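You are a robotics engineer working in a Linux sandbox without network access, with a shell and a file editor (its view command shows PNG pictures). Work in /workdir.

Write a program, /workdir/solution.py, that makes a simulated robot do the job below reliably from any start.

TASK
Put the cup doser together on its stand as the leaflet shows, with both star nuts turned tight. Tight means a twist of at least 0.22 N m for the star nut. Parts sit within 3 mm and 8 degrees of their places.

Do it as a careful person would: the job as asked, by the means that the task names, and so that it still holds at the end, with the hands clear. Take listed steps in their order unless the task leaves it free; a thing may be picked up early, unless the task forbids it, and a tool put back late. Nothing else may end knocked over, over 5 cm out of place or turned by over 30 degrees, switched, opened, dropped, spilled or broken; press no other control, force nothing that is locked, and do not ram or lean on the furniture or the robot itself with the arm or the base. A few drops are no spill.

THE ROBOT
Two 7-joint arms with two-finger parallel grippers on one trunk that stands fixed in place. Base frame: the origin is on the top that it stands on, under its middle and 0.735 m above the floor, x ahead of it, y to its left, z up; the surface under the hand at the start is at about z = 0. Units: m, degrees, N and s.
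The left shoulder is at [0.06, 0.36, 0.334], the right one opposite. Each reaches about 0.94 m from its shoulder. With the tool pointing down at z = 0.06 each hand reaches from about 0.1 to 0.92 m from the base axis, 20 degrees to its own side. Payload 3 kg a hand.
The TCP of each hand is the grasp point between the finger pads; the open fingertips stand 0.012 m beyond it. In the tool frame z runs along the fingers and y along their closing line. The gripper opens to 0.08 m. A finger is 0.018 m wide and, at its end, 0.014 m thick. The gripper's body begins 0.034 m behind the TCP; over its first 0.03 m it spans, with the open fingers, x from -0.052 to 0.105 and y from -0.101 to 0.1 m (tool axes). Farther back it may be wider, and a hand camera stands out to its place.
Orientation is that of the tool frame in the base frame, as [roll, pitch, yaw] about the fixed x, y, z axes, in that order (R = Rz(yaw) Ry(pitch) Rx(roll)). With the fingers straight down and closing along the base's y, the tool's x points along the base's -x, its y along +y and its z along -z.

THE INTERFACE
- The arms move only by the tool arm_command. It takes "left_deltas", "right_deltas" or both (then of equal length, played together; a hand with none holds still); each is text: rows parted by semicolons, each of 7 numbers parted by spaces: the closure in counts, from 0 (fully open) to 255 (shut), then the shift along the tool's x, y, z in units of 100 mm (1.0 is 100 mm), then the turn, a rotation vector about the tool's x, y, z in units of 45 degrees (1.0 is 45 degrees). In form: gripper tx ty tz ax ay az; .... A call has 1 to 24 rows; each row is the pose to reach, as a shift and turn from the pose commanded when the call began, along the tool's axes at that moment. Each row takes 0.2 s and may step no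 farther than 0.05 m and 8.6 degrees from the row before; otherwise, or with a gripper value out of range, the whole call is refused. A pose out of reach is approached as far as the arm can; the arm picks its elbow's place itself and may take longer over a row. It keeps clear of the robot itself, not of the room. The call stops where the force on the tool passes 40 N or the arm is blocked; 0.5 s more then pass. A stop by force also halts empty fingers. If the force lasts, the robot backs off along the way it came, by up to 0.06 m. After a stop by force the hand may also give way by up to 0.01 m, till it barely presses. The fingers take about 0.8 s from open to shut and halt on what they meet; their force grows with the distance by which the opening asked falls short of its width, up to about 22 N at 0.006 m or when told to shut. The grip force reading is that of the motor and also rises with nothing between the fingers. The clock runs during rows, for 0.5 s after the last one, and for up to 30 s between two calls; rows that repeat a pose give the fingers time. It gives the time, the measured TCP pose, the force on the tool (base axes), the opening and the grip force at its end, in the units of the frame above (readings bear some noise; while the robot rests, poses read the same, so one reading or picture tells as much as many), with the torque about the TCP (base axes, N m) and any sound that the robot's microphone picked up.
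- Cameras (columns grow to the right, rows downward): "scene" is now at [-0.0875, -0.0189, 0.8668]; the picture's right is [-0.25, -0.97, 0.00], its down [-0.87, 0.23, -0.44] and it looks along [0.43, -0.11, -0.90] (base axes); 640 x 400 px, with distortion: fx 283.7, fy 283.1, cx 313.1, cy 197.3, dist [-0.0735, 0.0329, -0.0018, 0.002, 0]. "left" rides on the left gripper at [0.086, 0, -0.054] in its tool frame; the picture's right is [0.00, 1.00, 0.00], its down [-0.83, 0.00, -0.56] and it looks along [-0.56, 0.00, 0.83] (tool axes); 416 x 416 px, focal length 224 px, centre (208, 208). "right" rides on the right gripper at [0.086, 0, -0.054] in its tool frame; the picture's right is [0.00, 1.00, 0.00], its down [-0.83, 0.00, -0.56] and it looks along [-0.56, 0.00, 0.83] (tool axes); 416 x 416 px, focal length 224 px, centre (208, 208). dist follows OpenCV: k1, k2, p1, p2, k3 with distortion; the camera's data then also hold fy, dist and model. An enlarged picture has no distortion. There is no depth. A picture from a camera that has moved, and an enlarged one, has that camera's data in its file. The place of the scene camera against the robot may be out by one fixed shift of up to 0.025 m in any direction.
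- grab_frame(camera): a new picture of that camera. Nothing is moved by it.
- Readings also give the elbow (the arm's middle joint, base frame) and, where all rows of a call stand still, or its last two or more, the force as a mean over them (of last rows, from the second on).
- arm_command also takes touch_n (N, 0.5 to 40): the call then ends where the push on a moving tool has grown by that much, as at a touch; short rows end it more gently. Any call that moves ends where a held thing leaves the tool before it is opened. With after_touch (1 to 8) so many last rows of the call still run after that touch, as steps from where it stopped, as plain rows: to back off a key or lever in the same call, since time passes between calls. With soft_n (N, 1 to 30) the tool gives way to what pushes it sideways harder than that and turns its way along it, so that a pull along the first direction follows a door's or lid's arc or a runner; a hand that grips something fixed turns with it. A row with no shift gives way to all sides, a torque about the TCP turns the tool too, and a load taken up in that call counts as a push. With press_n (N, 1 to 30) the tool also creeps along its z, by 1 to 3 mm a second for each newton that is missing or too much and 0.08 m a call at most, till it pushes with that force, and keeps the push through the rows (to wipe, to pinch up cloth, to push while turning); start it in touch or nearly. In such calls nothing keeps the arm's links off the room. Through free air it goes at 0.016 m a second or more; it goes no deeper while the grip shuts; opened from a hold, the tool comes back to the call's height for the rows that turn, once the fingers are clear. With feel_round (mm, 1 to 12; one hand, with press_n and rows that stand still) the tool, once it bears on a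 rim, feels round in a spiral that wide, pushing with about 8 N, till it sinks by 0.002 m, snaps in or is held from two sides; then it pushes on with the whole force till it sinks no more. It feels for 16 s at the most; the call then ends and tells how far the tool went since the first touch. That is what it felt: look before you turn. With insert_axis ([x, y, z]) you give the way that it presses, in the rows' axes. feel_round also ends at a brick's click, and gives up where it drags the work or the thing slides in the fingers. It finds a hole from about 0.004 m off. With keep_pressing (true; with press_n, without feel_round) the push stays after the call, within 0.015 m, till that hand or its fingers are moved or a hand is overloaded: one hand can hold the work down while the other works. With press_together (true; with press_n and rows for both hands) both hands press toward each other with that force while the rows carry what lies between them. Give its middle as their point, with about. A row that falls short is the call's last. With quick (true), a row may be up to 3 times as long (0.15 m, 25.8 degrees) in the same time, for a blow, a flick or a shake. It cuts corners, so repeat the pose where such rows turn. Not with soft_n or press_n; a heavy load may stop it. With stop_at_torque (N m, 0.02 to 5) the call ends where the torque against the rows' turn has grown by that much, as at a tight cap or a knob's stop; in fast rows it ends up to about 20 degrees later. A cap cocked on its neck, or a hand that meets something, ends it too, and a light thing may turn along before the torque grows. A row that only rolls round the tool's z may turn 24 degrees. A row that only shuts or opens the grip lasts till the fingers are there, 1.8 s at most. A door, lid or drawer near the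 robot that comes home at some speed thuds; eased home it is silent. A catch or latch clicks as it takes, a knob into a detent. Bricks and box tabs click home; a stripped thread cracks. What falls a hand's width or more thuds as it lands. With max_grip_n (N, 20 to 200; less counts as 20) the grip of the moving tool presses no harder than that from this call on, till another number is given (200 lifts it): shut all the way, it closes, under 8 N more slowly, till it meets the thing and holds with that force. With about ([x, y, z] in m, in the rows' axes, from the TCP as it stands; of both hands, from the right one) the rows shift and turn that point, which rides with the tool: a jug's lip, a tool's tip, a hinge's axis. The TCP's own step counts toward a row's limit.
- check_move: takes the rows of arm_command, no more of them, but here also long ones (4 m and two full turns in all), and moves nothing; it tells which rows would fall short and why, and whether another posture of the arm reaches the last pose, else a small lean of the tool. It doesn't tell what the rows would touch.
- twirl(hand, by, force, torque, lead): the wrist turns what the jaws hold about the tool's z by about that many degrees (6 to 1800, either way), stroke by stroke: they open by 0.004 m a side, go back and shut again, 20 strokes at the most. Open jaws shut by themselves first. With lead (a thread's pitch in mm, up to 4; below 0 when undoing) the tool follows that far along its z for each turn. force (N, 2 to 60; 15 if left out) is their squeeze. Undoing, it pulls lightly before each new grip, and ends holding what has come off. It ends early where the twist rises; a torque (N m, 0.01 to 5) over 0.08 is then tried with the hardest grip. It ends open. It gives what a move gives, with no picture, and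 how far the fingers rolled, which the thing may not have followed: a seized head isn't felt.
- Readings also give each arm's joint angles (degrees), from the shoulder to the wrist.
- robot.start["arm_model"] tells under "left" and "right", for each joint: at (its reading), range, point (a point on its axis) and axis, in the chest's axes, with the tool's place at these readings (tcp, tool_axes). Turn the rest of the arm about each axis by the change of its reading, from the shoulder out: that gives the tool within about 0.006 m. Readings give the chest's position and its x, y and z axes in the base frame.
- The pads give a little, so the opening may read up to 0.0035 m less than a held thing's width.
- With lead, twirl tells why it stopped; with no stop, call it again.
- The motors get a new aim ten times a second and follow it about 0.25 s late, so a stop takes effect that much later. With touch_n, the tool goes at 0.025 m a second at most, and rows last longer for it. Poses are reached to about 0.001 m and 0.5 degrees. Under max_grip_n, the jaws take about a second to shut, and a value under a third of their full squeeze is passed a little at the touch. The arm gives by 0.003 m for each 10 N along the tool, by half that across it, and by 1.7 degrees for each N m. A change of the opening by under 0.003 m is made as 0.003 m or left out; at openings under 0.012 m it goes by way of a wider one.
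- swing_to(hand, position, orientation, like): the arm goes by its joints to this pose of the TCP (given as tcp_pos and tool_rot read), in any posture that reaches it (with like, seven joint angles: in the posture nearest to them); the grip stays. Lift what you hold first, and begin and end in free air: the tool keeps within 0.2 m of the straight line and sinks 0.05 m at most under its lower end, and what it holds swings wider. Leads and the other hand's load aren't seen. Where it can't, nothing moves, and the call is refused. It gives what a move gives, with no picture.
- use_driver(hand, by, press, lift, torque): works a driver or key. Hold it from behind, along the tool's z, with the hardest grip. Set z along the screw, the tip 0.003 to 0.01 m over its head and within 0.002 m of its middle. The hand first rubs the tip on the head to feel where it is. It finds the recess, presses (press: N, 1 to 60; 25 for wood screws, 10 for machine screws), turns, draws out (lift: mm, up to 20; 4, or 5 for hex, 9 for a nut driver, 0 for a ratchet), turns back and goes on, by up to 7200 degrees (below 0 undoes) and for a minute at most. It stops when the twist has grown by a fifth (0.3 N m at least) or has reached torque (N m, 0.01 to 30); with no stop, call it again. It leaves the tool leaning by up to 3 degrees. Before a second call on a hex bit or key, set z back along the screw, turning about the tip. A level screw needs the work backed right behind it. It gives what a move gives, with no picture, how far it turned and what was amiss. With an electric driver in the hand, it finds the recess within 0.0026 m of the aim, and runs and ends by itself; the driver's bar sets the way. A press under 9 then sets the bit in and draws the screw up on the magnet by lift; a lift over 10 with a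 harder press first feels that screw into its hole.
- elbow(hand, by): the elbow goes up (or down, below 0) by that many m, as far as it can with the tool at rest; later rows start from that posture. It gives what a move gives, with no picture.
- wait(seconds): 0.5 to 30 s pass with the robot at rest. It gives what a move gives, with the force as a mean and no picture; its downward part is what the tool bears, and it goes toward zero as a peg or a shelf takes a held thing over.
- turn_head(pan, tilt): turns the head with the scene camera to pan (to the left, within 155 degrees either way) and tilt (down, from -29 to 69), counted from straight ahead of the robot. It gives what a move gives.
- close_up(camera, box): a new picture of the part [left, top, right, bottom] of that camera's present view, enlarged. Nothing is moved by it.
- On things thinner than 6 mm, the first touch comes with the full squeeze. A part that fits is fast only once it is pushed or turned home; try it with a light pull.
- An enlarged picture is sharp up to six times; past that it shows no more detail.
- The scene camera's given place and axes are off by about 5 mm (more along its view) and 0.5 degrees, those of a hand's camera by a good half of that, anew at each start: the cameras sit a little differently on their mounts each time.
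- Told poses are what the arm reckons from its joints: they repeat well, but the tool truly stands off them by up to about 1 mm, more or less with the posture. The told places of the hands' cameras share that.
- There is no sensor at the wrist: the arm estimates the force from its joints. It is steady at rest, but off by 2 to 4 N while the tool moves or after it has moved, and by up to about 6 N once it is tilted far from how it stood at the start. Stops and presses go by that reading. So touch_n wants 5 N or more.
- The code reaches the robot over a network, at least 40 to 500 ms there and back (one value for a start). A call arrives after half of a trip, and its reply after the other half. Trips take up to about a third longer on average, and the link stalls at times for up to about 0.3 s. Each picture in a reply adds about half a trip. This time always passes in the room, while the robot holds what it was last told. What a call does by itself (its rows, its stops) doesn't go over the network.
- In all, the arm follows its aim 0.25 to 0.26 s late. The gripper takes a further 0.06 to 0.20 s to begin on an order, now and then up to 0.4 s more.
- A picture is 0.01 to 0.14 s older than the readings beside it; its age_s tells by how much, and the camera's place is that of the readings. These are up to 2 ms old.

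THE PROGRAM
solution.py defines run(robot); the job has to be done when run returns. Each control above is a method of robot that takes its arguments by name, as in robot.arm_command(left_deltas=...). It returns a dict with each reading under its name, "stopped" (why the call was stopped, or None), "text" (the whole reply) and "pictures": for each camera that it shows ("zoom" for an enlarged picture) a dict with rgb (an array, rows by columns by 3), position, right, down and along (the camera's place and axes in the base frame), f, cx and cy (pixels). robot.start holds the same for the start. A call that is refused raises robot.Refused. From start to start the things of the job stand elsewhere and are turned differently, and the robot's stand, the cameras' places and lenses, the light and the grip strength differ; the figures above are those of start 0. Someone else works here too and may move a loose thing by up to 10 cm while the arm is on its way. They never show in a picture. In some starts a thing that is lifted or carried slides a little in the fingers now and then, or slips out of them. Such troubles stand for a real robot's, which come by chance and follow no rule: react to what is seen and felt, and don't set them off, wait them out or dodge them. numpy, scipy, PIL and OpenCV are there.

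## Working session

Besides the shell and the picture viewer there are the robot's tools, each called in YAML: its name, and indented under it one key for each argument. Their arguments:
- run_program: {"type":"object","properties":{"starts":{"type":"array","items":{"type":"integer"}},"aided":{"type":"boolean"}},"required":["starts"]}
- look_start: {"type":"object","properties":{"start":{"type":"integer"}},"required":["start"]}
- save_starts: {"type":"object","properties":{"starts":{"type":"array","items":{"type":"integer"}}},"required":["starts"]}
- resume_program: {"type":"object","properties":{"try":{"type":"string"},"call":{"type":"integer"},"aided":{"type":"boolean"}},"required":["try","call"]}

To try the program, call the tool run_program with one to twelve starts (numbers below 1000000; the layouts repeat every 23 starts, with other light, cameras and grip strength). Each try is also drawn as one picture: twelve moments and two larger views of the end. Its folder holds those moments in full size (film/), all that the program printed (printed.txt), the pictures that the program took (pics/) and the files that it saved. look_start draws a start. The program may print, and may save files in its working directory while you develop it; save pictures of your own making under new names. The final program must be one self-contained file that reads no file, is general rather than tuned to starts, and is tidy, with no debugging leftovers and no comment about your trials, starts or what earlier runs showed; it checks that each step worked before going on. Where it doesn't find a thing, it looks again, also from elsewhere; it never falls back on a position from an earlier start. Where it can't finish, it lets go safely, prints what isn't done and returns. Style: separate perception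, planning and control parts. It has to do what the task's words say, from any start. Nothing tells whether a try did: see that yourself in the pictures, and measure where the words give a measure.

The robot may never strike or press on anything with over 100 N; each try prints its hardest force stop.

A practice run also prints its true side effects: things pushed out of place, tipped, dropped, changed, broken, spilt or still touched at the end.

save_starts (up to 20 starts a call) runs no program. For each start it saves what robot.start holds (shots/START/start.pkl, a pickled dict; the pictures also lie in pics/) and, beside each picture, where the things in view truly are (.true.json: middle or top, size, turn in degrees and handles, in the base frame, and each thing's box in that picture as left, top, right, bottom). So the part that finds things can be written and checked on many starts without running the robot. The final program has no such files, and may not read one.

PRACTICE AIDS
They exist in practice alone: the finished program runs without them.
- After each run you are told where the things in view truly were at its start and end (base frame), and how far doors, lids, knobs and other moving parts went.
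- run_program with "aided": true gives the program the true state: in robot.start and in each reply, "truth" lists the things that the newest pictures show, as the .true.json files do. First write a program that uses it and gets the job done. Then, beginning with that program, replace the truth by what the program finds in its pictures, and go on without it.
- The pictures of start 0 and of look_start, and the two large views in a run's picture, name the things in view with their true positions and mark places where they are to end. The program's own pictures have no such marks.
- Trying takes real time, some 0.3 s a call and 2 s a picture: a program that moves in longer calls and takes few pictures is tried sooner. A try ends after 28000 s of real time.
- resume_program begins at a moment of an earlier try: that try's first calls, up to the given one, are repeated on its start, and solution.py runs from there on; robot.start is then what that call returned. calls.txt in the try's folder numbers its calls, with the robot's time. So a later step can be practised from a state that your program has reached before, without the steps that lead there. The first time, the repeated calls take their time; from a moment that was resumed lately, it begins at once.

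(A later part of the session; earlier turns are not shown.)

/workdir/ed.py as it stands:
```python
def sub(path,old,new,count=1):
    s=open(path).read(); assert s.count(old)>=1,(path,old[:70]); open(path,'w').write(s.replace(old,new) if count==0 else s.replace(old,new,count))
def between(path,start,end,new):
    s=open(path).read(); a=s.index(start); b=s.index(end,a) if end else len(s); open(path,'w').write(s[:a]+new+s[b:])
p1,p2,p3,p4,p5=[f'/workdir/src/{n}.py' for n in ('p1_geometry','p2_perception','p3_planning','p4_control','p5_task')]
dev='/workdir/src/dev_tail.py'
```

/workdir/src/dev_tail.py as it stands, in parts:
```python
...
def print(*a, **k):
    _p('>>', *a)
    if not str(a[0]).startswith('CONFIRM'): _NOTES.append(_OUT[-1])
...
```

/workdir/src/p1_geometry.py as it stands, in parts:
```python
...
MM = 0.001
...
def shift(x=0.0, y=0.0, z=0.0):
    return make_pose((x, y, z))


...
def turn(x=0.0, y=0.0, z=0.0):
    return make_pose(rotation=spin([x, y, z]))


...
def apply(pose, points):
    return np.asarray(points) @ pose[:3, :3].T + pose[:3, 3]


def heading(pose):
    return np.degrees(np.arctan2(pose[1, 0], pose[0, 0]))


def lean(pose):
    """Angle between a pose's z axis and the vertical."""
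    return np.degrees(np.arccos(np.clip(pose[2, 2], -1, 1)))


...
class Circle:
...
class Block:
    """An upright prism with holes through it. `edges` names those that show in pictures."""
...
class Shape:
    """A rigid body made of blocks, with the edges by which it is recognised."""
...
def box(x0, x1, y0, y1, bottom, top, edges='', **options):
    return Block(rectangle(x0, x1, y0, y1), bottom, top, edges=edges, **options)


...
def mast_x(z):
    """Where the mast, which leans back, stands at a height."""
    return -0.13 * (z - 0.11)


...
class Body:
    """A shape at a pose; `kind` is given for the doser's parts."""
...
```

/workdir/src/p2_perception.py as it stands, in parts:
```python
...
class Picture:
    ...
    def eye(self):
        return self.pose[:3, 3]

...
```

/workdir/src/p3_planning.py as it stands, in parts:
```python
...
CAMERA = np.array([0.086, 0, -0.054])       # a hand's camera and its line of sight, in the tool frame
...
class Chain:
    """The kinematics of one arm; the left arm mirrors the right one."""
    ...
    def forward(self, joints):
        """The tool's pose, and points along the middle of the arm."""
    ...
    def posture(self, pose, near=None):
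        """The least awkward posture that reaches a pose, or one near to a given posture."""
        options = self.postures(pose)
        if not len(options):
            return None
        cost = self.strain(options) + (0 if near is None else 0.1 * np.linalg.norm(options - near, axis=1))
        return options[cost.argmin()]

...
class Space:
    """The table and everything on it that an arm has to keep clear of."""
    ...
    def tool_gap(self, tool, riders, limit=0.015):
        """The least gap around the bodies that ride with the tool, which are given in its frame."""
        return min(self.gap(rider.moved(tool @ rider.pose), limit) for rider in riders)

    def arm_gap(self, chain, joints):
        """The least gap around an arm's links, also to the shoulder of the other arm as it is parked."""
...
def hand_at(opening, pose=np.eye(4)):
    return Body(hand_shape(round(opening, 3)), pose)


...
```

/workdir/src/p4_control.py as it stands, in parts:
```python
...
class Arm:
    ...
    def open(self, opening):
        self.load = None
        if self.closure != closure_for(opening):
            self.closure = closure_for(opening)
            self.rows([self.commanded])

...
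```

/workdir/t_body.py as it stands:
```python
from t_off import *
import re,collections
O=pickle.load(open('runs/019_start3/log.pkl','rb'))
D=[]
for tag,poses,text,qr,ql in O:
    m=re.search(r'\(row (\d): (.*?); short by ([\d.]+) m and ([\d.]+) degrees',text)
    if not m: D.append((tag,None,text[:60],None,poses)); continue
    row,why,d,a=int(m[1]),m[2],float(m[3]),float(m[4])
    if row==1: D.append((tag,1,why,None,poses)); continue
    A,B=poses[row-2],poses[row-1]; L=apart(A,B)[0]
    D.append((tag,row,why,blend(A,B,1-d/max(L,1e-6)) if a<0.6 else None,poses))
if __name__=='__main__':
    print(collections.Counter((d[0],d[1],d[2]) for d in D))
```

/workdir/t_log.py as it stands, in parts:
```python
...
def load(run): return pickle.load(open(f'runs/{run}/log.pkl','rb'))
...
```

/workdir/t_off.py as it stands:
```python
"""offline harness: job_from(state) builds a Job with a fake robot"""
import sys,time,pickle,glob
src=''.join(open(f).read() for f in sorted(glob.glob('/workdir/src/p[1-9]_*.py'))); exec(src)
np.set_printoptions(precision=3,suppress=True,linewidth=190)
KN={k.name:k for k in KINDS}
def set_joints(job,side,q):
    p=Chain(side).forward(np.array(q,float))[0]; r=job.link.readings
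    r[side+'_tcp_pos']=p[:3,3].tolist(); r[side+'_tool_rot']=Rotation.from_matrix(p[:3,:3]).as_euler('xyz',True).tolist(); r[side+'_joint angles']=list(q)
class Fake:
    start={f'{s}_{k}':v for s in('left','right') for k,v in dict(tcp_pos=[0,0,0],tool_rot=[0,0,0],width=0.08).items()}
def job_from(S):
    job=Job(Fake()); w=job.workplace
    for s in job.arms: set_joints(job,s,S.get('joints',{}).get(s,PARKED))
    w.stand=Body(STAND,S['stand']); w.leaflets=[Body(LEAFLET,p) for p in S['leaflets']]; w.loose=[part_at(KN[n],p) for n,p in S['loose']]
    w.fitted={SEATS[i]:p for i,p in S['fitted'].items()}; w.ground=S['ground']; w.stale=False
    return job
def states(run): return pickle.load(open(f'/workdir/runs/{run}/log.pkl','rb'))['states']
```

```bash
cd /workdir && python3 - <<'E'
from ed import *
between(p1,'TRUNK = Shape(','@dataclass(frozen=True, eq=False)\nclass Kind','''# The mast and the arms' bases, the latter with the berth that the robot itself gives them.
TRUNK = Shape(Block(Circle(48), 0, 92, edges='', spacing=4), box(-108, 71, -30, 30, 90, 110, spacing=3),
              *(Block(Circle(22, (mast_x(z * MM) / MM, 0)), z, z + 60, edges='', spacing=6) for z in range(110, 660, 60)),
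              *(block for y in (-360, 360) for block in (
                  Block(Circle(80, (60, y)), 150, 420, edges='', spacing=6),
                  Block(Circle(106, (60, y)), 0, 152, edges='', spacing=5),
                  box(-95, 60, y - 106, y + 106, 0, 152, spacing=5))))


''')
E
cat > t_body4.py <<'E'
from t_body import *
space=Space([Body(TRUNK,np.eye(4))]); ch=Chain('right'); hand=hand_at(0.05)
def ok(p):
    if space.tool_gap(p,[hand])<0.003: return False
    q=ch.posture(p)
    return q is not None and space.arm_gap(ch,q)>0
bad=[];cons=[]
for tag,row,why,pose,poses in D:
    if pose is None or row<2 or 'meet' not in why: continue
    u=poses[row-1][:3,3]-poses[row-2][:3,3]; u/=np.linalg.norm(u)
    if ok(shift(*u*0.002)@pose):
        k=next(k for k in range(4,400,4) if not ok(shift(*u*k*0.001)@pose))
        cam=apply(pose,CAMERA)
        bad.append((tag,row,why[-9:],k,pose[:3,3].round(3),round(heading(pose@turn(y=180))),round(180-lean(pose)),ch.posture(pose).round()))
print(len(bad))
for b in sorted(bad,key=lambda b:b[:3]): 
    if b[3]>4: print(*b)
E
python3 t_body4.py | cut -c1-130
```

```text
181
mast 2 ot's body 104 [0.032 0.16  0.16 ] -180 0 [ 38.  19.  55. 132. -25.  39. -70.]
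mast 2 ot's body 8 [ 0.3   -0.216  0.115] -150 0 [  91.  -50.  -83.  171.  -76.   52. -131.]
mast 2 ot's body 104 [0.032 0.16  0.16 ] -150 0 [  38.   19.   55.  132.  -25.   39. -100.]
mast 2 ot's body 12 [ 0.259 -0.163  0.115] -120 0 [-16. -59.  86. 170.  81.  60. 115.]
mast 2 ot's body 88 [0.025 0.16  0.115] -120 0 [  45.   25.   47.  132.  -33.   35. -124.]
mast 2 ot's body 100 [0.025 0.16  0.16 ] -120 0 [  35.   21.   58.  132.  -28.   40. -126.]
mast 2 ot's body 160 [0.285 0.16  0.01 ] -90 0 [  56.   37.    9.  121.  -13.   23. -194.]
mast 2 ot's body 160 [0.286 0.16  0.01 ] -90 0 [  56.   37.    9.  120.  -14.   23. -194.]
mast 2 ot's body 220 [0.227 0.097 0.06 ] -90 0 [  60.   21.    8.  139.   -8.   20. -194.]
mast 2 ot's body 152 [0.279 0.16  0.06 ] -90 0 [  54.   30.   12.  123.  -13.   28. -194.]
mast 2 ot's body 152 [0.279 0.16  0.06 ] -90 0 [  54.   30.   12.  123.  -13.   28. -194.]
mast 2 ot's body 232 [0.232 0.097 0.115] -90 0 [  49.   13.   19.  140.   -9.   28. -194.]
mast 2 ot's body 360 [0.297 0.16  0.115] -90 0 [  44.   25.   22.  122.  -15.   35. -194.]
mast 2 ot's body 360 [0.297 0.16  0.115] -90 0 [  44.   25.   22.  122.  -15.   35. -194.]
mast 2 ot's body 248 [0.241 0.097 0.16 ] -90 0 [  26.    9.   41.  139.  -11.   35. -194.]
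mast 2 ot's body 184 [0.121 0.16  0.115] -60 0 [  35.   25.   47.  131.  -33.   35. -194.]
mast 2 ot's body 184 [0.12  0.16  0.115] -60 0 [  35.   25.   47.  131.  -32.   35. -194.]
mast 2 ot's body 196 [0.127 0.16  0.16 ] -60 0 [  20.   25.   62.  131.  -34.   42. -194.]
mast 2 ot's body 196 [0.127 0.16  0.16 ] -60 0 [  20.   25.   62.  131.  -34.   42. -194.]
mast 2 ot's body 128 [0.059 0.16  0.16 ] -30 0 [  11.   71.   88.  127.  -76.   77. -194.]
mast 2 ot's body 128 [0.059 0.16  0.16 ] -30 0 [  11.   71.   88.  127.  -76.   77. -194.]
mast 2 ot's body 12 [0.031 0.16  0.16 ] 0 0 [ 38.  19.  54. 132. -25.  39. 110.]
mast 2 ot's body 84 [0.025 0.16  0.16 ] 30 0 [ 35.  21.  58. 132. -28.  40.  84.]
mast 2 ot's body 92 [0.043 0.16  0.01 ] 60 0 [ 69.  34.  18. 129. -30.  21.  54.]
mast 2 ot's body 100 [0.042 0.16  0.06 ] 60 0 [ 62.  28.  27. 131. -28.  26.  52.]
mast 2 ot's body 96 [0.032 0.16  0.115] 60 0 [ 48.  23.  43. 132. -29.  34.  54.]
mast 2 ot's body 112 [0.037 0.16  0.16 ] 60 0 [ 42.  17.  50. 133. -21.  38.  48.]
mast 2 ot's body 92 [0.043 0.16  0.01 ] 90 0 [ 69.  34.  18. 129. -30.  21.  24.]
mast 2 ot's body 100 [0.042 0.16  0.06 ] 90 0 [ 62.  28.  27. 131. -28.  26.  22.]
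mast 2 ot's body 96 [0.032 0.16  0.115] 90 0 [ 48.  23.  43. 132. -29.  34.  24.]
mast 2 ot's body 100 [0.031 0.16  0.16 ] 90 0 [ 38.  19.  54. 132. -25.  39.  20.]
mast 2 ot's body 92 [0.042 0.16  0.01 ] 120 0 [ 68.  35.  20. 129. -32.  21.  -5.]
mast 2 ot's body 88 [0.031 0.16  0.06 ] 120 0 [ 58.  29.  31. 131. -33.  28.  -4.]
mast 2 ot's body 96 [0.032 0.16  0.115] 120 0 [ 48.  23.  43. 132. -29.  34.  -6.]
mast 2 ot's body 100 [0.031 0.16  0.16 ] 120 0 [ 38.  19.  54. 132. -25.  39. -10.]
mast 2 ot's body 112 [0.037 0.16  0.16 ] 150 0 [ 42.  17.  50. 133. -21.  38. -42.]
mast 3 ot's body 48 [0.073 0.087 0.16 ] -180 0 [  5.   5.  82. 147. -10.  32. -84.]
mast 3 ot's body 100 [0.05 0.14 0.16] -180 0 [ 40.  13.  50. 137. -17.  36. -77.]
mast 3 ot's body 40 [0.072 0.086 0.16 ] -150 0 [   2.    6.   85.  147.  -12.   33. -113.]
mast 3 ot's body 88 [0.05  0.139 0.16 ] -150 0 [  40.   13.   51.  137.  -17.   36. -107.]
mast 3 ot's body 76 [0.05 0.13 0.16] -120 0 [  29.   14.   61.  139.  -21.   36. -134.]
mast 3 ot's body 48 [ 0.122 -0.122  0.01 ] -90 0 [ 35.  33.  52. 168.  71. -27. 103.]
mast 3 ot's body 76 [0.198 0.093 0.01 ] -90 0 [  70.   28.    2.  139.   -4.   13. -194.]
mast 3 ot's body 12 [ 0.161 -0.058  0.06 ] -90 0 [  72.    5.   -0.  169.    0.    6. -198.]
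mast 3 ot's body 32 [ 0.14  -0.051  0.115] -90 0 [  77.   -9.   -2.  171.   -1.   19. -194.]
mast 3 ot's body 44 [0.17  0.    0.115] -90 0 [  73.   -1.    0.  161.    0.   21. -197.]
mast 3 ot's body 24 [ 0.133 -0.049  0.16 ] -90 0 [  75.  -20.    2.  170.    1.   30. -194.]
mast 3 ot's body 56 [0.173 0.    0.16 ] -90 0 [  80.  -10.   -8.  160.   -3.   30. -196.]
mast 3 ot's body 20 [ 0.096 -0.035  0.115] -60 0 [ -25.   70.   89.  162.  -84.   71. -164.]
mast 3 ot's body 28 [0.137 0.    0.115] -60 0 [ -3. -23.  91. 158.  50.  31. 103.]
mast 3 ot's body 20 [0.133 0.062 0.115] -60 0 [   6.   18.   69.  149.  -36.   29. -194.]
mast 3 ot's body 68 [0.123 0.146 0.115] -60 0 [  32.   24.   49.  134.  -33.   34. -194.]
mast 3 ot's body 48 [ 0.097 -0.035  0.16 ] -60 0 [ 23. -44.  72. 164.  59.  50. 103.]
mast 3 ot's body 40 [0.122 0.    0.16 ] -60 0 [ 135.  -22.  -62.  160.  -34.   35. -196.]
mast 3 ot's body 32 [0.136 0.063 0.16 ] -60 0 [ -16.   22.   92.  149.  -37.   38. -194.]
mast 3 ot's body 76 [0.127 0.151 0.16 ] -60 0 [  17.   24.   64.  133.  -34.   42. -194.]
mast 3 ot's body 28 [0.1   0.119 0.115] -30 0 [ 96.  12. -10. 141.   5.  27. 112.]
mast 3 ot's body 8 [0.068 0.032 0.16 ] -30 0 [ -12.   58.   95.  151.  -70.   64. -194.]
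mast 3 ot's body 20 [0.093 0.11  0.16 ] -30 0 [  -0.   73.   91.  136.  -78.   79. -196.]
mast 3 ot's body 64 [0.05  0.15  0.115] 0 0 [ 54.  19.  35. 135. -21.  31. 106.]
mast 3 ot's body 48 [0.073 0.087 0.16 ] 0 0 [  5.   5.  82. 147. -10.  32.  96.]
mast 3 ot's body 88 [0.05  0.139 0.16 ] 0 0 [ 40.  13.  51. 137. -17.  36. 103.]
mast 3 ot's body 60 [0.05 0.14 0.16] 30 0 [ 40.  13.  50. 137. -17.  36.  73.]
mast 3 ot's body 12 [0.05  0.13  0.115] 60 0 [ 45.  18.  43. 138. -25.  30.  49.]
mast 3 ot's body 24 [0.05  0.139 0.16 ] 60 0 [ 40.  13.  51. 137. -17.  36.  43.]
mast 3 ot's body 84 [0.05  0.14  0.115] 90 0 [ 53.  18.  36. 137. -21.  30.  16.]
mast 3 ot's body 80 [0.05  0.139 0.16 ] 90 0 [ 40.  13.  51. 137. -17.  36.  13.]
mast 3 ot's body 40 [0.05  0.14  0.115] 120 0 [ 53.  18.  36. 137. -21.  30. -14.]
mast 3 ot's body 44 [0.05 0.14 0.16] 120 0 [ 40.  13.  50. 137. -17.  36. -17.]
mast 3 ot's body 28 [0.05 0.14 0.16] 150 0 [ 40.  13.  50. 137. -17.  36. -47.]
other 2 ot's body 104 [0.032 0.16  0.16 ] -180 0 [ 38.  19.  55. 132. -25.  39. -70.]
other 2 ot's body 104 [0.032 0.16  0.16 ] -150 0 [  38.   19.   55.  132.  -25.   39. -100.]
other 2 ot's body 88 [0.025 0.16  0.115] -120 0 [  45.   25.   47.  132.  -33.   35. -124.]
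other 2 ot's body 100 [0.025 0.16  0.16 ] -120 0 [  35.   21.   58.  132.  -28.   40. -126.]
other 2 ot's body 172 [0.209 0.097 0.01 ] -90 0 [  68.   29.    3.  138.   -5.   13. -194.]
other 2 ot's body 156 [0.289 0.162 0.01 ] -90 0 [  56.   37.    9.  120.  -14.   24. -194.]
other 2 ot's body 160 [0.285 0.16  0.01 ] -90 0 [  56.   37.    9.  121.  -13.   23. -194.]
other 2 ot's body 160 [0.286 0.16  0.01 ] -90 0 [  56.   37.    9.  120.  -14.   23. -194.]
other 2 ot's body 160 [0.285 0.16  0.01 ] -90 0 [  56.   37.    9.  121.  -13.   23. -194.]
other 2 ot's body 212 [0.222 0.097 0.06 ] -90 0 [  62.   21.    7.  139.   -8.   20. -194.]
other 2 ot's body 148 [0.281 0.162 0.06 ] -90 0 [  54.   30.   12.  123.  -13.   28. -194.]
other 2 ot's body 152 [0.279 0.16  0.06 ] -90 0 [  54.   30.   12.  123.  -13.   28. -194.]
other 2 ot's body 152 [0.279 0.16  0.06 ] -90 0 [  54.   30.   12.  123.  -13.   28. -194.]
other 2 ot's body 156 [0.28 0.16 0.06] -90 0 [  54.   30.   12.  123.  -13.   28. -194.]
other 2 ot's body 232 [0.234 0.097 0.115] -90 0 [  49.   14.   19.  140.  -10.   28. -194.]
other 2 ot's body 364 [0.296 0.162 0.115] -90 0 [  44.   25.   21.  122.  -15.   35. -194.]
other 2 ot's body 360 [0.297 0.16  0.115] -90 0 [  44.   25.   22.  122.  -15.   35. -194.]
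other 2 ot's body 360 [0.297 0.16  0.115] -90 0 [  44.   25.   22.  122.  -15.   35. -194.]
other 2 ot's body 360 [0.297 0.16  0.115] -90 0 [  44.   25.   22.  122.  -15.   35. -194.]
other 2 ot's body 244 [0.238 0.097 0.16 ] -90 0 [  27.    9.   41.  139.  -10.   35. -194.]
other 2 ot's body 384 [0.307 0.162 0.16 ] -90 0 [  34.   22.   31.  121.  -17.   42. -194.]
other 2 ot's body 184 [0.121 0.16  0.115] -60 0 [  35.   25.   47.  131.  -33.   35. -194.]
other 2 ot's body 184 [0.12  0.16  0.115] -60 0 [  35.   25.   47.  131.  -32.   35. -194.]
other 2 ot's body 184 [0.12  0.16  0.115] -60 0 [  35.   25.   47.  131.  -32.   35. -194.]
other 2 ot's body 196 [0.127 0.16  0.16 ] -60 0 [  20.   25.   62.  131.  -34.   42. -194.]
other 2 ot's body 196 [0.127 0.16  0.16 ] -60 0 [  20.   25.   62.  131.  -34.   42. -194.]
other 2 ot's body 200 [0.126 0.16  0.16 ] -60 0 [  20.   25.   62.  131.  -33.   42. -194.]
other 2 ot's body 128 [0.059 0.16  0.16 ] -30 0 [  11.   71.   88.  127.  -76.   77. -194.]
other 2 ot's body 128 [0.059 0.16  0.16 ] -30 0 [  11.   71.   88.  127.  -76.   77. -194.]
other 2 ot's body 12 [0.031 0.16  0.16 ] 0 0 [ 38.  19.  54. 132. -25.  39. 110.]
other 2 ot's body 84 [0.025 0.16  0.16 ] 30 0 [ 35.  21.  58. 132. -28.  40.  84.]
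other 2 ot's body 92 [0.043 0.16  0.01 ] 60 0 [ 69.  34.  18. 129. -30.  21.  54.]
other 2 ot's body 100 [0.042 0.16  0.06 ] 60 0 [ 62.  28.  27. 131. -28.  26.  52.]
other 2 ot's body 96 [0.032 0.16  0.115] 60 0 [ 48.  23.  43. 132. -29.  34.  54.]
other 2 ot's body 112 [0.037 0.16  0.16 ] 60 0 [ 42.  17.  50. 133. -21.  38.  48.]
other 2 ot's body 92 [0.043 0.16  0.01 ] 90 0 [ 69.  34.  18. 129. -30.  21.  24.]
other 2 ot's body 100 [0.042 0.16  0.06 ] 90 0 [ 62.  28.  27. 131. -28.  26.  22.]
other 2 ot's body 96 [0.032 0.16  0.115] 90 0 [ 48.  23.  43. 132. -29.  34.  24.]
other 2 ot's body 100 [0.031 0.16  0.16 ] 90 0 [ 38.  19.  54. 132. -25.  39.  20.]
other 2 ot's body 92 [0.042 0.16  0.01 ] 120 0 [ 68.  35.  20. 129. -32.  21.  -5.]
other 2 ot's body 88 [0.031 0.16  0.06 ] 120 0 [ 58.  29.  31. 131. -33.  28.  -4.]
other 2 ot's body 96 [0.032 0.16  0.115] 120 0 [ 48.  23.  43. 132. -29.  34.  -6.]
other 2 ot's body 100 [0.031 0.16  0.16 ] 120 0 [ 38.  19.  54. 132. -25.  39. -10.]
other 2 ot's body 112 [0.037 0.16  0.16 ] 150 0 [ 42.  17.  50. 133. -21.  38. -42.]
other 3 other arm 40 [0.328 0.36  0.115] -180 0 [  69.   56.    1.   65.   -1.   60. -110.]
other 3 other arm 52 [0.34 0.36 0.16] -180 0 [  69.   53.   -1.   62.    1.   65. -112.]
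other 3 other arm 40 [0.328 0.36  0.115] -150 0 [  69.   56.    1.   65.   -1.   60. -140.]
other 3 other arm 52 [0.34 0.36 0.16] -150 0 [  69.   53.   -1.   62.    1.   65. -142.]
other 3 other arm 40 [0.328 0.36  0.115] -120 0 [  69.   56.    1.   65.   -1.   60. -170.]
other 3 other arm 16 [0.328 0.36  0.16 ] -120 0 [  69.   52.    1.   64.   -1.   64. -170.]
other 3 other arm 40 [0.328 0.36  0.115] -30 0 [ 69.  56.   1.  65.  -1.  60. 100.]
other 3 other arm 40 [0.328 0.36  0.16 ] -30 0 [ 69.  52.   1.  64.  -1.  64. 100.]
other 3 other arm 40 [0.328 0.36  0.115] 0 0 [69. 56.  1. 65. -1. 60. 70.]
other 3 other arm 52 [0.34 0.36 0.16] 0 0 [69. 53. -1. 62.  1. 65. 68.]
other 3 other arm 40 [0.328 0.36  0.115] 30 0 [69. 56.  1. 65. -1. 60. 40.]
other 3 other arm 40 [0.328 0.36  0.16 ] 30 0 [69. 52.  1. 64. -1. 64. 40.]
other 3 other arm 40 [0.328 0.36  0.115] 60 0 [69. 56.  1. 65. -1. 60. 10.]
other 3 other arm 28 [0.34 0.36 0.16] 60 0 [69. 53. -1. 62.  1. 65.  8.]
other 3 other arm 40 [0.328 0.36  0.115] 90 0 [ 69.  56.   1.  65.  -1.  60. -20.]
other 3 other arm 40 [0.328 0.36  0.115] 120 0 [ 69.  56.   1.  65.  -1.  60. -50.]
other 3 other arm 16 [0.328 0.36  0.16 ] 120 0 [ 69.  52.   1.  64.  -1.  64. -50.]
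other 3 other arm 40 [0.328 0.36  0.115] 150 0 [ 69.  56.   1.  65.  -1.  60. -80.]
other 3 other arm 40 [0.328 0.36  0.16 ] 150 0 [ 69.  52.   1.  64.  -1.  64. -80.]
own 2 ot's body 300 [ 0.402 -0.36   0.184] -120 20 [ -4. -22.   2. 169.  40.  30.  84.]
own 2 ot's body 296 [ 0.406 -0.36   0.174] -120 20 [ -2. -20.  -0. 168.  41.  27.  82.]
own 2 ot's body 132 [ 0.276 -0.022  0.091] -90 20 [  42.   12.   17.  143.  -19.   44. -194.]
own 2 ot's body 128 [ 0.245 -0.022  0.139] -90 20 [  10.    4.   54.  146.  -15.   51. -194.]
own 2 ot's body 12 [ 0.2   -0.022  0.025] -60 20 [  55.   19.   13.  149.  -40.   32. -194.]
own 3 ot's body 76 [ 0.326 -0.583  0.115] -180 20 [-46.  -4.  14. 165.  80.  12.  70.]
own 3 ot's body 8 [ 0.226 -0.499  0.115] -180 20 [  31.  -87.  -89.  170.  -81.  106. -158.]
own 3 ot's body 8 [ 0.264 -0.36   0.115] -180 20 [  61.  -94.  -93.  170.  -77.  106. -126.]
own 3 ot's body 20 [ 0.261 -0.529  0.01 ] -150 20 [-117.   49.   66.  168.   64.  -26.   28.]
own 3 ot's body 60 [ 0.409 -0.36   0.115] -150 20 [ -10.    7.  -14.  158.  -99.  -18. -132.]
own 3 ot's body 52 [ 0.309 -0.569  0.115] -150 0 [-39.  -9.  -2. 170.  -1.  19. 110.]
own 3 ot's body 8 [ 0.34  -0.36   0.115] -150 0 [  59.  -48.  -83.  171.  -75.   50. -162.]
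own 3 ot's body 8 [ 0.274 -0.18   0.115] -150 0 [ -78.   70.   91.  170.  -85.   70. -119.]
own 3 ot's body 32 [ 0.241 -0.512  0.01 ] -150 20 [ -45.   14.    2.  166.  -76.   20. -178.]
own 3 ot's body 28 [ 0.265 -0.532  0.115] -150 20 [   4.  -18.  -43.  171.  -49.   42. -204.]
own 3 ot's body 8 [ 0.271 -0.36   0.115] -150 20 [  69.  -95.  -91.  170.  -81.  112. -149.]
own 3 ot's body 44 [ 0.331 -0.132  0.115] -120 20 [ 43.  -1.  10. 161.  97.   3.  76.]
own 3 ot's body 16 [ 0.351 -0.36   0.115] -120 0 [-63. -50.  85. 169.  76.  52.  72.]
own 3 ot's body 8 [ 0.274 -0.18   0.115] -120 0 [-20. -50.  83. 171.  76.  52. 112.]
own 3 ot's body 8 [ 0.156 -0.097  0.115] -120 0 [ -48.   70.   91.  170.  -85.   70. -119.]
own 3 ot's body 40 [ 0.293 -0.36   0.01 ] -120 20 [  -7.   14.    4.  167.  -67.   20. -176.]
own 3 ot's body 20 [ 0.248 -0.518  0.01 ] -90 0 [-80.  33.  52. 168.  71. -27. -12.]
own 3 ot's body 12 [ 0.203 -0.36   0.115] -30 40 [-78. -81.  92. 169.  66. 112. -40.]
own 3 ot's body 104 [ 0.17  -0.058  0.01 ] -30 20 [  64.   19.    5.  156.  -69.   23. -194.]
own 3 ot's body 8 [ 0.265 -0.36   0.115] 0 20 [ 61. -94. -92. 170. -77. 106.  54.]
own 3 ot's body 8 [ 0.34  -0.36   0.115] 0 0 [-60. -52.  84. 171.  77.  54. -48.]
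own 3 ot's body 8 [ 0.271 -0.36   0.115] 30 20 [ 69. -85. -88. 170. -78. 103.  30.]
own 3 ot's body 8 [ 0.274 -0.54   0.115] 30 0 [ 20. -52. -84. 171. -77.  54. -22.]
own 3 ot's body 8 [ 0.34  -0.36   0.115] 30 0 [-60. -52.  84. 171.  77.  54. -78.]
own 3 ot's body 8 [ 0.34  -0.36   0.115] 60 0 [ 59. -48. -83. 171. -75.  50. -12.]
own 3 ot's body 8 [ 0.232 -0.216  0.115] 90 20 [ -9. -88.  96. 171.  75.  88. -89.]
own 3 ot's body 8 [ 0.34  -0.36   0.115] 90 0 [ 59. -48. -83. 171. -75.  50. -42.]
own 3 ot's body 8 [ 0.34  -0.36   0.115] 120 0 [ 59. -48. -83. 171. -75.  50. -72.]
own 3 ot's body 8 [ 0.221 -0.495  0.115] 120 20 [  16.  -89.  -93.  170.  -75.   97. -113.]
own 3 ot's body 44 [ 0.336 -0.591  0.115] 150 20 [  18.   13.  -76.  164.  -75.  -21. -128.]
own 3 ot's body 8 [ 0.34  -0.36   0.115] 150 0 [  59.  -48.  -83.  171.  -75.   50. -102.]
own 3 ot's body 8 [ 0.217 -0.492  0.115] 150 20 [  24.  -93.  -92.  170.  -78.  107. -134.]
```

```bash
cd /workdir && for r in 017_start8 017_start5 017_start0 017_start3 015_start8; do echo $r; grep "extra\|  call arm_command" runs/$r/dev.txt | grep -v "row [12] (row [12]: the arm would meet the robot's body" | cut -c1-300 | head -20; done; grep -h swung runs/017_start[058]/dev.txt | sed 's/.*elbow off //' | sort -n | awk '{print $1}' | tail -30 | tr '\n' ' '
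```

```text
017_start8
[103]   extra {'t': 294.4, 'right hand out of reach, approached as far as the arm can': 'row 15 (row 15: the arm would meet the other arm; short by 0.012 m and 1.0 degrees)'}
[410]   call arm_command left {'touch_n': 5} stopped: stopped in row 7 (left hand): the force on the tool changed by as much as was asked [0.3002, -0.3082, 0.0447] F [1.5, 1.1, 0.3] T [-0.16, 0.12, 0.15] w 0.0316 {'t': 1047.7}
[454]   call arm_command right {'touch_n': 5} stopped: stopped in row 7 (right hand): the force on the tool changed by as much as was asked [0.3328, -0.3143, 0.0413] F [2.0, -0.3, 0.4] T [0.17, 0.21, 0.01] w 0.0319 {'t': 1150.6}
[528]   call arm_command left {'press_n': 5} stopped: None [0.3898, -0.0897, 0.1228] F [-2.2, 0.4, 3.8] T [-0.02, 0.13, -0.01] w 0.0335 {'t': 1325.1}
[556]   call arm_command left {'press_n': 5} stopped: None [0.3901, -0.2015, 0.1341] F [-1.8, 3.2, 3.0] T [0.0, 0.26, 0.08] w 0.0335 {'t': 1526.9}
017_start5
[102]   call arm_command right {'touch_n': 5} stopped: stopped in row 7 (right hand): the force on the tool changed by as much as was asked [0.2419, 0.2008, 0.0162] F [0.0, -0.7, 4.1] T [0.28, 0.04, 0.23] w 0.0421 {'t': 303.4}
[241]   call arm_command right {'touch_n': 5} stopped: stopped in row 6 (right hand): the force on the tool changed by as much as was asked [0.3639, 0.2902, 0.0378] F [0.5, 0.7, 2.0] T [-0.06, -0.08, 0.13] w 0.0291 {'t': 636.7}
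[278]   call arm_command left {'touch_n': 5} stopped: stopped in row 5 (left hand): the force on the tool changed by as much as was asked [0.3643, 0.2919, 0.0364] F [-1.5, 0.4, 0.0] T [-0.06, -0.21, 0.07] w 0.0291 {'t': 725.7}
[303]   call arm_command right {'press_n': 8, 'feel_round': 3} stopped: stopped in row 3 (right hand): it sank and bears again, or is held from two sides [0.3413, 0.1387, 0.0547] F [0.6, -1.1, 4.4] T [0.05, 0.19, 0.08] w 0.0289 {'t': 788.0, 'the right tool went since the first touch': [-0.0015, -0.0
[323]   call arm_command left {'touch_n': 5} stopped: stopped in row 6 (left hand): the force on the tool changed by as much as was asked [0.3637, 0.2919, 0.037] F [-0.7, 0.5, 1.7] T [-0.03, -0.27, 0.04] w 0.0291 {'t': 838.9}
[526]   call arm_command right {'press_n': 8, 'feel_round': 3} stopped: stopped in row 3 (right hand): it sank and bears again, or is held from two sides [0.3443, 0.1383, 0.0915] F [0.2, -1.1, 4.1] T [0.03, 0.03, 0.11] w 0.032 {'t': 1280.1, 'the right tool went since the first touch': [0.0014, 0.002
017_start0
[54]   call arm_command right {'touch_n': 5} stopped: stopped in row 6 (right hand): the force on the tool changed by as much as was asked [0.3255, -0.0075, 0.0257] F [1.3, 0.5, -0.9] T [-0.18, 0.2, 0.06] w 0.0296 {'t': 157.3}
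[69]   call arm_command right {'touch_n': 5} stopped: stopped in row 6 (right hand): the force on the tool changed by as much as was asked [0.5121, -0.04, 0.0252] F [-0.4, 0.3, 1.5] T [-0.18, -0.05, 0.05] w 0.0334 {'t': 194.5}
017_start3
015_start8
[70]   call arm_command right {'touch_n': 6} stopped: stopped in row 4 (right hand): the force on the tool changed by as much as was asked [0.3903, -0.2019, 0.0923] F [1.1, 0.5, -2.8] T [0.27, 0.25, -0.13] w 0.0295 {'t': 227.2}
[71]   call arm_command right {'press_n': 8, 'feel_round': 3} stopped: stopped in row 3 (right hand): the force on the tool passed its limit at 45 N (the readings are from after the stop) [0.3907, -0.2012, 0.0838] F [0.3, 1.1, -0.4] T [0.05, 0.18, 0.02] w 0.0295 {'t': 232.7, 'the right tool went sin
[72]   extra {'t': 234.2, 'stops so far': '1, the hardest at 45 N'}
[73]   extra {'t': 236.9, 'stops so far': '1, the hardest at 45 N'}
[75]   extra {'t': 241.6, 'stops so far': '1, the hardest at 45 N'}
[76]   extra {'t': 245.5, 'stops so far': '1, the hardest at 45 N'}
[78]   extra {'t': 252.3, 'stops so far': '1, the hardest at 45 N'}
[80]   extra {'t': 255.4, 'stops so far': '1, the hardest at 45 N'}
[81]   extra {'t': 257.5, 'stops so far': '1, the hardest at 45 N'}
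[82]   extra {'t': 260.2, 'stops so far': '1, the hardest at 45 N'}
[83]   extra {'t': 264.2, 'stops so far': '1, the hardest at 45 N'}
[85]   extra {'t': 268.6, 'stops so far': '1, the hardest at 45 N'}
[87]   extra {'t': 270.9, 'stops so far': '1, the hardest at 45 N'}
[88]   extra {'t': 272.3, 'stops so far': '1, the hardest at 45 N'}
[89]   extra {'t': 275.4, 'stops so far': '1, the hardest at 45 N'}
[90]   extra {'t': 277.9, 'stops so far': '1, the hardest at 45 N'}
[91]   extra {'t': 279.4, 'stops so far': '1, the hardest at 45 N'}
[92]   extra {'t': 281.6, 'stops so far': '1, the hardest at 45 N'}
[94]   extra {'t': 285.0, 'stops so far': '1, the hardest at 45 N'}
[95]   extra {'t': 288.3, 'stops so far': '1, the hardest at 45 N'}
0.076 0.078 0.078 0.078 0.079 0.079 0.080 0.080 0.081 0.083 0.084 0.085 0.085 0.086 0.090 0.090 0.093 0.094 0.095 0.097 0.099 0.102 0.102 0.106 0.106 0.114 0.114 0.116 0.119 0.119 
```

```bash
cd /workdir && sed -n 28,62p runs/017_start5/dev.txt | cut -c1-220; python3 t_log.py 017_start5 v/a.png 17 18 19 20
```

```text
[44]   swung left 1 [-14.2  24.1  46.7 126.4 -27.4  39.8   6.8] dq [-47.   8.  47.  -1. -28.   4.  19.] elbow off 0.093 err 0.0009 0.22
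[45]   locate p17 review post sleeve sup 0.78 shown 1.00 col 0.32 d [-0.39 -0.94  0.05] r [0.1  0.05 1.63]
[45]   locate p17 review scraper sup 0.78 shown 0.89 col 0.89 d [-0.79 -0.55  0.03] r [ 0.03 -0.06  0.01]
[45] grip left post sleeve [0.522, 0.063] cost 25.6 tilt 0 q [-14.2  24.1  46.7 126.4 -27.4  39.8   6.8] t=150.0 real=173 cpu=55
[47]   locate p18 grip post sleeve sup 0.66 shown 1.00 col 0.24 d [-0.16  0.26  0.5 ] r [ 0.24  0.26 -7.86]
[50] line_up left w 0.0294 held [ 0.213  0.    70.101] t=161.1 real=179 cpu=55
[53]   swung left 2 [  53.8   -0.3   -6.   137.9    0.    42.2 -148. ] dq [-28.  -0.  28.   0.   0.  -0.  -0.] elbow off 0.001 err 0.0011 0.40
[54]   fit p19 measure_load post sleeve sup 0.23 shown 0.91 col 0.06 d [0.82 1.16 0.03] r [ 0.01 -0.07  0.02]
[54]   locate p19 measure_load post sleeve sup 0.32 shown 0.89 col 0.06 d [3.25 0.79 2.82] r [-1.35 -5.36  1.95]
[54]   fit p19 sight_seat stand sup 0.75 shown 0.88 d [0.15 0.   0.14] r [-0.01 -0.01  0.09]
[55]   swung left 1 [  50.8   12.5   -5.4  119.2    6.8   70.9 -164.3] dq [ 12.   0. -12.  -0.   3.   0.  -2.] elbow off 0.013 err 0.0005 0.38
[56]   fit p20 measure_load post sleeve sup 0.32 shown 0.91 col 0.06 d [ 0.05 -0.11 -0.12] r [-0.1   0.13 -0.34]
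[56]   locate p20 measure_load post sleeve sup 0.37 shown 0.89 col 0.06 d [-3.17  2.66 -0.38] r [0.79 0.46 1.03]
[56] put_down  t=177.5 real=198 cpu=57
[58]   swung left 4 [ 61.6  10.7   0.8 140.1  49.   13.5 -73.9] dq [ 57.  -6. -51.  -4.  48.   7. -36.] elbow off 0.086 err 0.0008 0.19
[62] >> Trying again: the post sleeve has to be gripped anew.
[62] fit_part ==== 0 post sleeve t=197.3 real=216 cpu=58
[64]   swung left 1 [ 71.4  14.5 -11.4 131.    5.2  34.7 -33.9] dq [ 11.   0. -11.   0.   5.  -0.  -3.] elbow off 0.015 err 0.0005 0.20
[65]   locate p21 review post sleeve sup 0.86 shown 1.00 col 0.40 d [ 0.12 -8.85  0.18] r [ 0.06 -0.02  4.11]
[65]   locate p21 review liner disc sup 0.82 shown 0.91 col 0.91 d [ 1.11 -0.41  0.65] r [-0.09 -0.06  0.09]
[65]   locate p21 review cup liner sup 0.84 shown 1.00 col 0.92 d [ 0.83 -1.48 -0.03] r [-0.05 -0.01 -7.12]
[65] grip left post sleeve [0.329, -0.109] cost 26.4 tilt 0 q [ 71.4  14.5 -11.4 131.    5.2  34.7 -33.9] t=201.8 real=221 cpu=60
[67]   locate p22 grip post sleeve sup 0.78 shown 1.00 col 0.31 d [ 0.13 -0.32  0.42] r [ 0.4  -0.1  -8.54]
[70] line_up left w 0.0286 held [-0.001   0.     70.1004] t=213.6 real=228 cpu=60
[72]   swung left 2 [  52.9   -0.2   -5.3  138.    -0.1   41.9 -177.7] dq [ 36.   0. -36.   0.  -0.  -0.  -0.] elbow off 0.001 err 0.0007 0.32
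[73]   fit p23 measure_load post sleeve sup 0.72 shown 0.86 col 0.18 d [0.01 0.38 0.54] r [-0.19 -0.36  0.01]
[73]   locate p23 measure_load post sleeve sup 0.73 shown 0.85 col 0.18 d [0.18 0.31 0.41] r [-0.53 -0.75  4.06]
[73]   fit p23 sight_seat stand sup 0.73 shown 0.90 d [0.05 0.02 0.22] r [-0.01 -0.02 -0.03]
[75]   fit p24 measure_load post sleeve sup 0.69 shown 0.86 col 0.18 d [ 0.41 -0.26  0.23] r [-0.08 -0.16  0.02]
[75]   locate p24 measure_load post sleeve sup 0.70 shown 0.85 col 0.18 d [ 0.37 -0.17  0.01] r [-0.32 -0.38  4.26]
[75]   fit p24 sight_seat stand sup 0.71 shown 0.75 d [0.04 0.07 0.21] r [-0.01 -0.02 -0.01]
[78] slide_home seated 81.6 short 6.0 t=228.8 real=244 cpu=61
[79]   pushed 7  to 164.6 at 164.9 F [-0.6, 1.1, -1.2]
[80]   pushed 14  to 87.6 at 87.9 F [-1.9, 4.1, -0.1]
[83]   fit p25 sight_seat stand sup 0.73 shown 0.85 d [-0.08  0.35  0.53] r [ 0.   -0.02  0.05]
```

View /workdir/v/a.png

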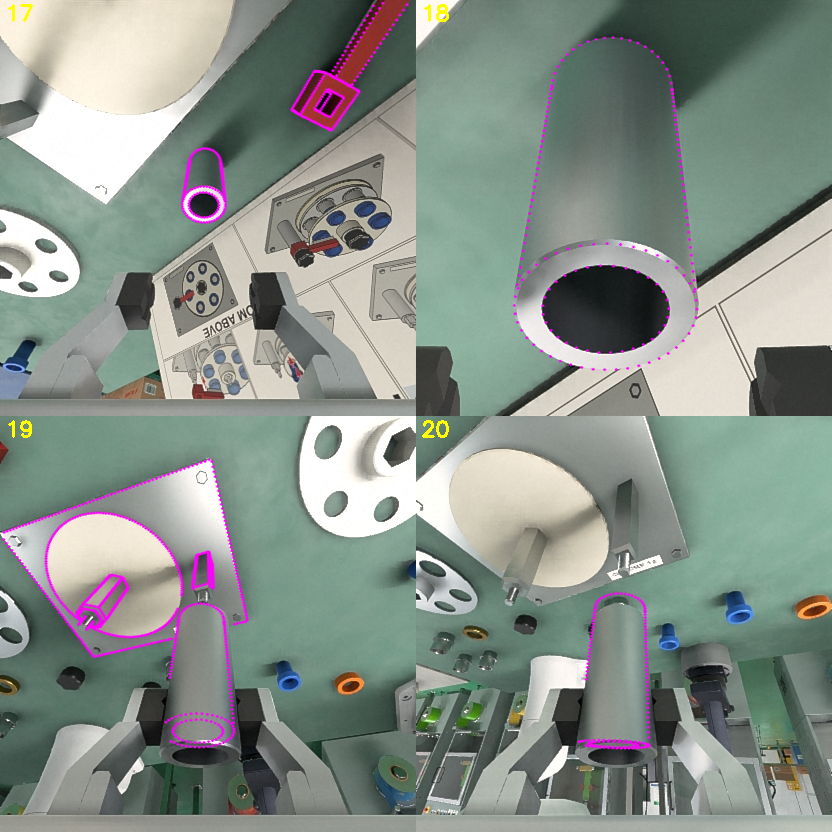

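```bash
cd /workdir && cat > t_x.py <<'E'
from t_off import *
L=pickle.load(open(f'runs/017_start5/log.pkl','rb'))
for i in range(47,54):
    ctl,a,r=L['calls'][i]
    if 'left_tcp_pos' in r: print(i+1,ctl,r['t'],r['left_tcp_pos'],r['left_joint angles'],r['left_width'],r['left_ft_force'],r.get('stopped'),[ (k,v) for k,v in r.items() if 'heard' in k])
q0=np.array(L['calls'][51][2]['left_joint angles']);q1=np.array(L['calls'][52][2]['left_joint angles'])
for s in np.linspace(0,1,7): print(Chain('left').forward(q0+s*(q1-q0))[0][:3,3])
import glob
n=0
for f in sorted(glob.glob('runs/017*/log.pkl')):
    C=pickle.load(open(f,'rb'))['calls']; last=None
    for i,(ctl,a,r) in enumerate(C):
        if ctl=='swing_to' and last:
            s=a['hand']; q0=np.array(last[s+'_joint angles']); q1=np.array(r[s+'_joint angles']); ch=Chain(s)
            d=ch.forward((q0+q1)/2)[0][:3,3]-ch.forward(q0)[0][:3,3]
            if abs(r[s+'_tcp_pos'][1])<0.9: print(f[5:15],i+1,s,r[s+'_tcp_pos'],q0,q1,d,r[s+'_width'])
        if 'left_tcp_pos' in r: last=r
E
python3 t_x.py
```

```text
48 arm_command 157.4 [0.5222, 0.063, 0.0701] [-7.7, 33.8, 38.2, 124.6, -38.1, 33.7, 13.3] 0.0439 [-0.8, -0.5, -1.2] None []
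49 arm_command 158.8 [0.5222, 0.0631, 0.0701] [-7.7, 33.8, 38.1, 124.6, -38.1, 33.6, 13.4] 0.0294 [-0.6, -0.5, -1.0] None []
50 arm_command 161.1 [0.5212, 0.0622, 0.1445] [-14.1, 24.1, 46.7, 126.4, -27.5, 39.8, 7.0] 0.0294 [-0.8, 0.7, -3.2] None []
51 arm_command 167.1 [0.3919, -0.0016, 0.2429] [-44.8, 32.7, 95.9, 133.6, -40.4, 57.6, -116.6] 0.0294 [-0.4, 0.7, -2.0] None []
52 arm_command 169.2 [0.3889, -0.002, 0.215] [-41.1, 33.1, 90.5, 135.1, -42.7, 53.9, -117.5] 0.0294 [-0.1, 0.8, -1.2] None []
53 swing_to 173.9 [0.3887, -0.0026, 0.2152] [53.8, -0.3, -6.0, 137.9, 0.0, 42.2, -148.0] 0.0291 [-1.7, 0.4, -2.5] None []
[ 0.389 -0.002  0.215]
[0.363 0.005 0.154]
[0.353 0.018 0.122]
[0.358 0.026 0.117]
[0.37  0.024 0.135]
[0.382 0.013 0.171]
[ 0.389 -0.003  0.216]
017_start5 53 left [0.3887, -0.0026, 0.2152] [ -41.1   33.1   90.5  135.1  -42.7   53.9 -117.5] [  53.8   -0.3   -6.   137.9    0.    42.2 -148. ] [-0.032  0.028 -0.098] 0.0291
017_start5 100 right [0.2416, 0.2015, 0.1059] [  15.2   55.6   62.4  106.4  -43.1   63.2 -113.9] [  55.2   31.7   15.6  109.1    1.9   51.5 -141.6] [-0.024 -0.02  -0.043] 0.0421
017_start5 253 right [0.3919, 0.1651, 0.1837] [ 10.   35.1  53.1 108.9 -35.3  53.8 -38. ] [ 57.7  22.6   0.2 110.7  -0.9  46.9 -59.6] [-0.014 -0.008 -0.037] 0.0294
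017_start5 288 right [0.3602, 0.2901, 0.1161] [ 30.6  56.4  47.2  83.1 -44.8  60.2 -17.3] [ 65.6  43.9  -0.5  85.7   0.5  50.  -40. ] [-0.021 -0.011 -0.038] 0.0434
017_start5 333 right [0.3607, 0.2907, 0.115] [ 30.9  56.4  46.8  82.9 -44.3  60.1 -17.5] [ 66.   44.3  -1.1  85.2   1.2  50.4 -40.1] [-0.02  -0.011 -0.039] 0.0437
017_start5 540 right [0.1364, 0.0406, 0.1146] [ -10.9   36.1   80.9  149.9  -60.7   41.6 -119.1] [  79.7    2.8   -0.5  154.9    0.2   22.4 -161.3] [-0.02  -0.058 -0.075] 0.0478
017_start8 13 left [0.4005, -0.1192, 0.1897] [  -3.9   34.7   63.2  116.1  -39.4   53.7 -129.5] [  54.    17.     0.7  118.5   -0.8   44.4 -154.8] [-0.019  0.011 -0.051] 0.08
017_start8 236 right [0.3256, -0.5186, 0.116] [-53.3 -12.   27.6 171.9  17.4  19.8   2.3] [ 81.   68.5 -90.2 164.8  83.7  69.5 -37.6] [-0.171  0.114 -0.119] 0.0555
017_start8 260 right [0.3918, -0.3904, 0.1144] [ 108.6   21.3 -101.4  164.8   49.2   28.3  -72.6] [ -2.3  -7.3  -3.3 168.3  -0.8  18.8 -38.1] [-0.05   0.009 -0.059] 0.0564
017_start8 284 left [0.3329, -0.2499, 0.1161] [ 24.8  50.3  49.3  96.6 -45.2  55.3 -13.8] [ 66.4  36.3  -0.5  99.3   0.4  44.6 -39.5] [-0.021  0.014 -0.042] 0.0484
017_start8 464 left [0.33, -0.3098, 0.1147] [ 33.3  58.5  48.7  80.8 -46.7  61.7   0.7] [ 66.2  45.4   2.4  83.4  -2.2  51.2 -20.4] [-0.021  0.011 -0.037] 0.0477
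```

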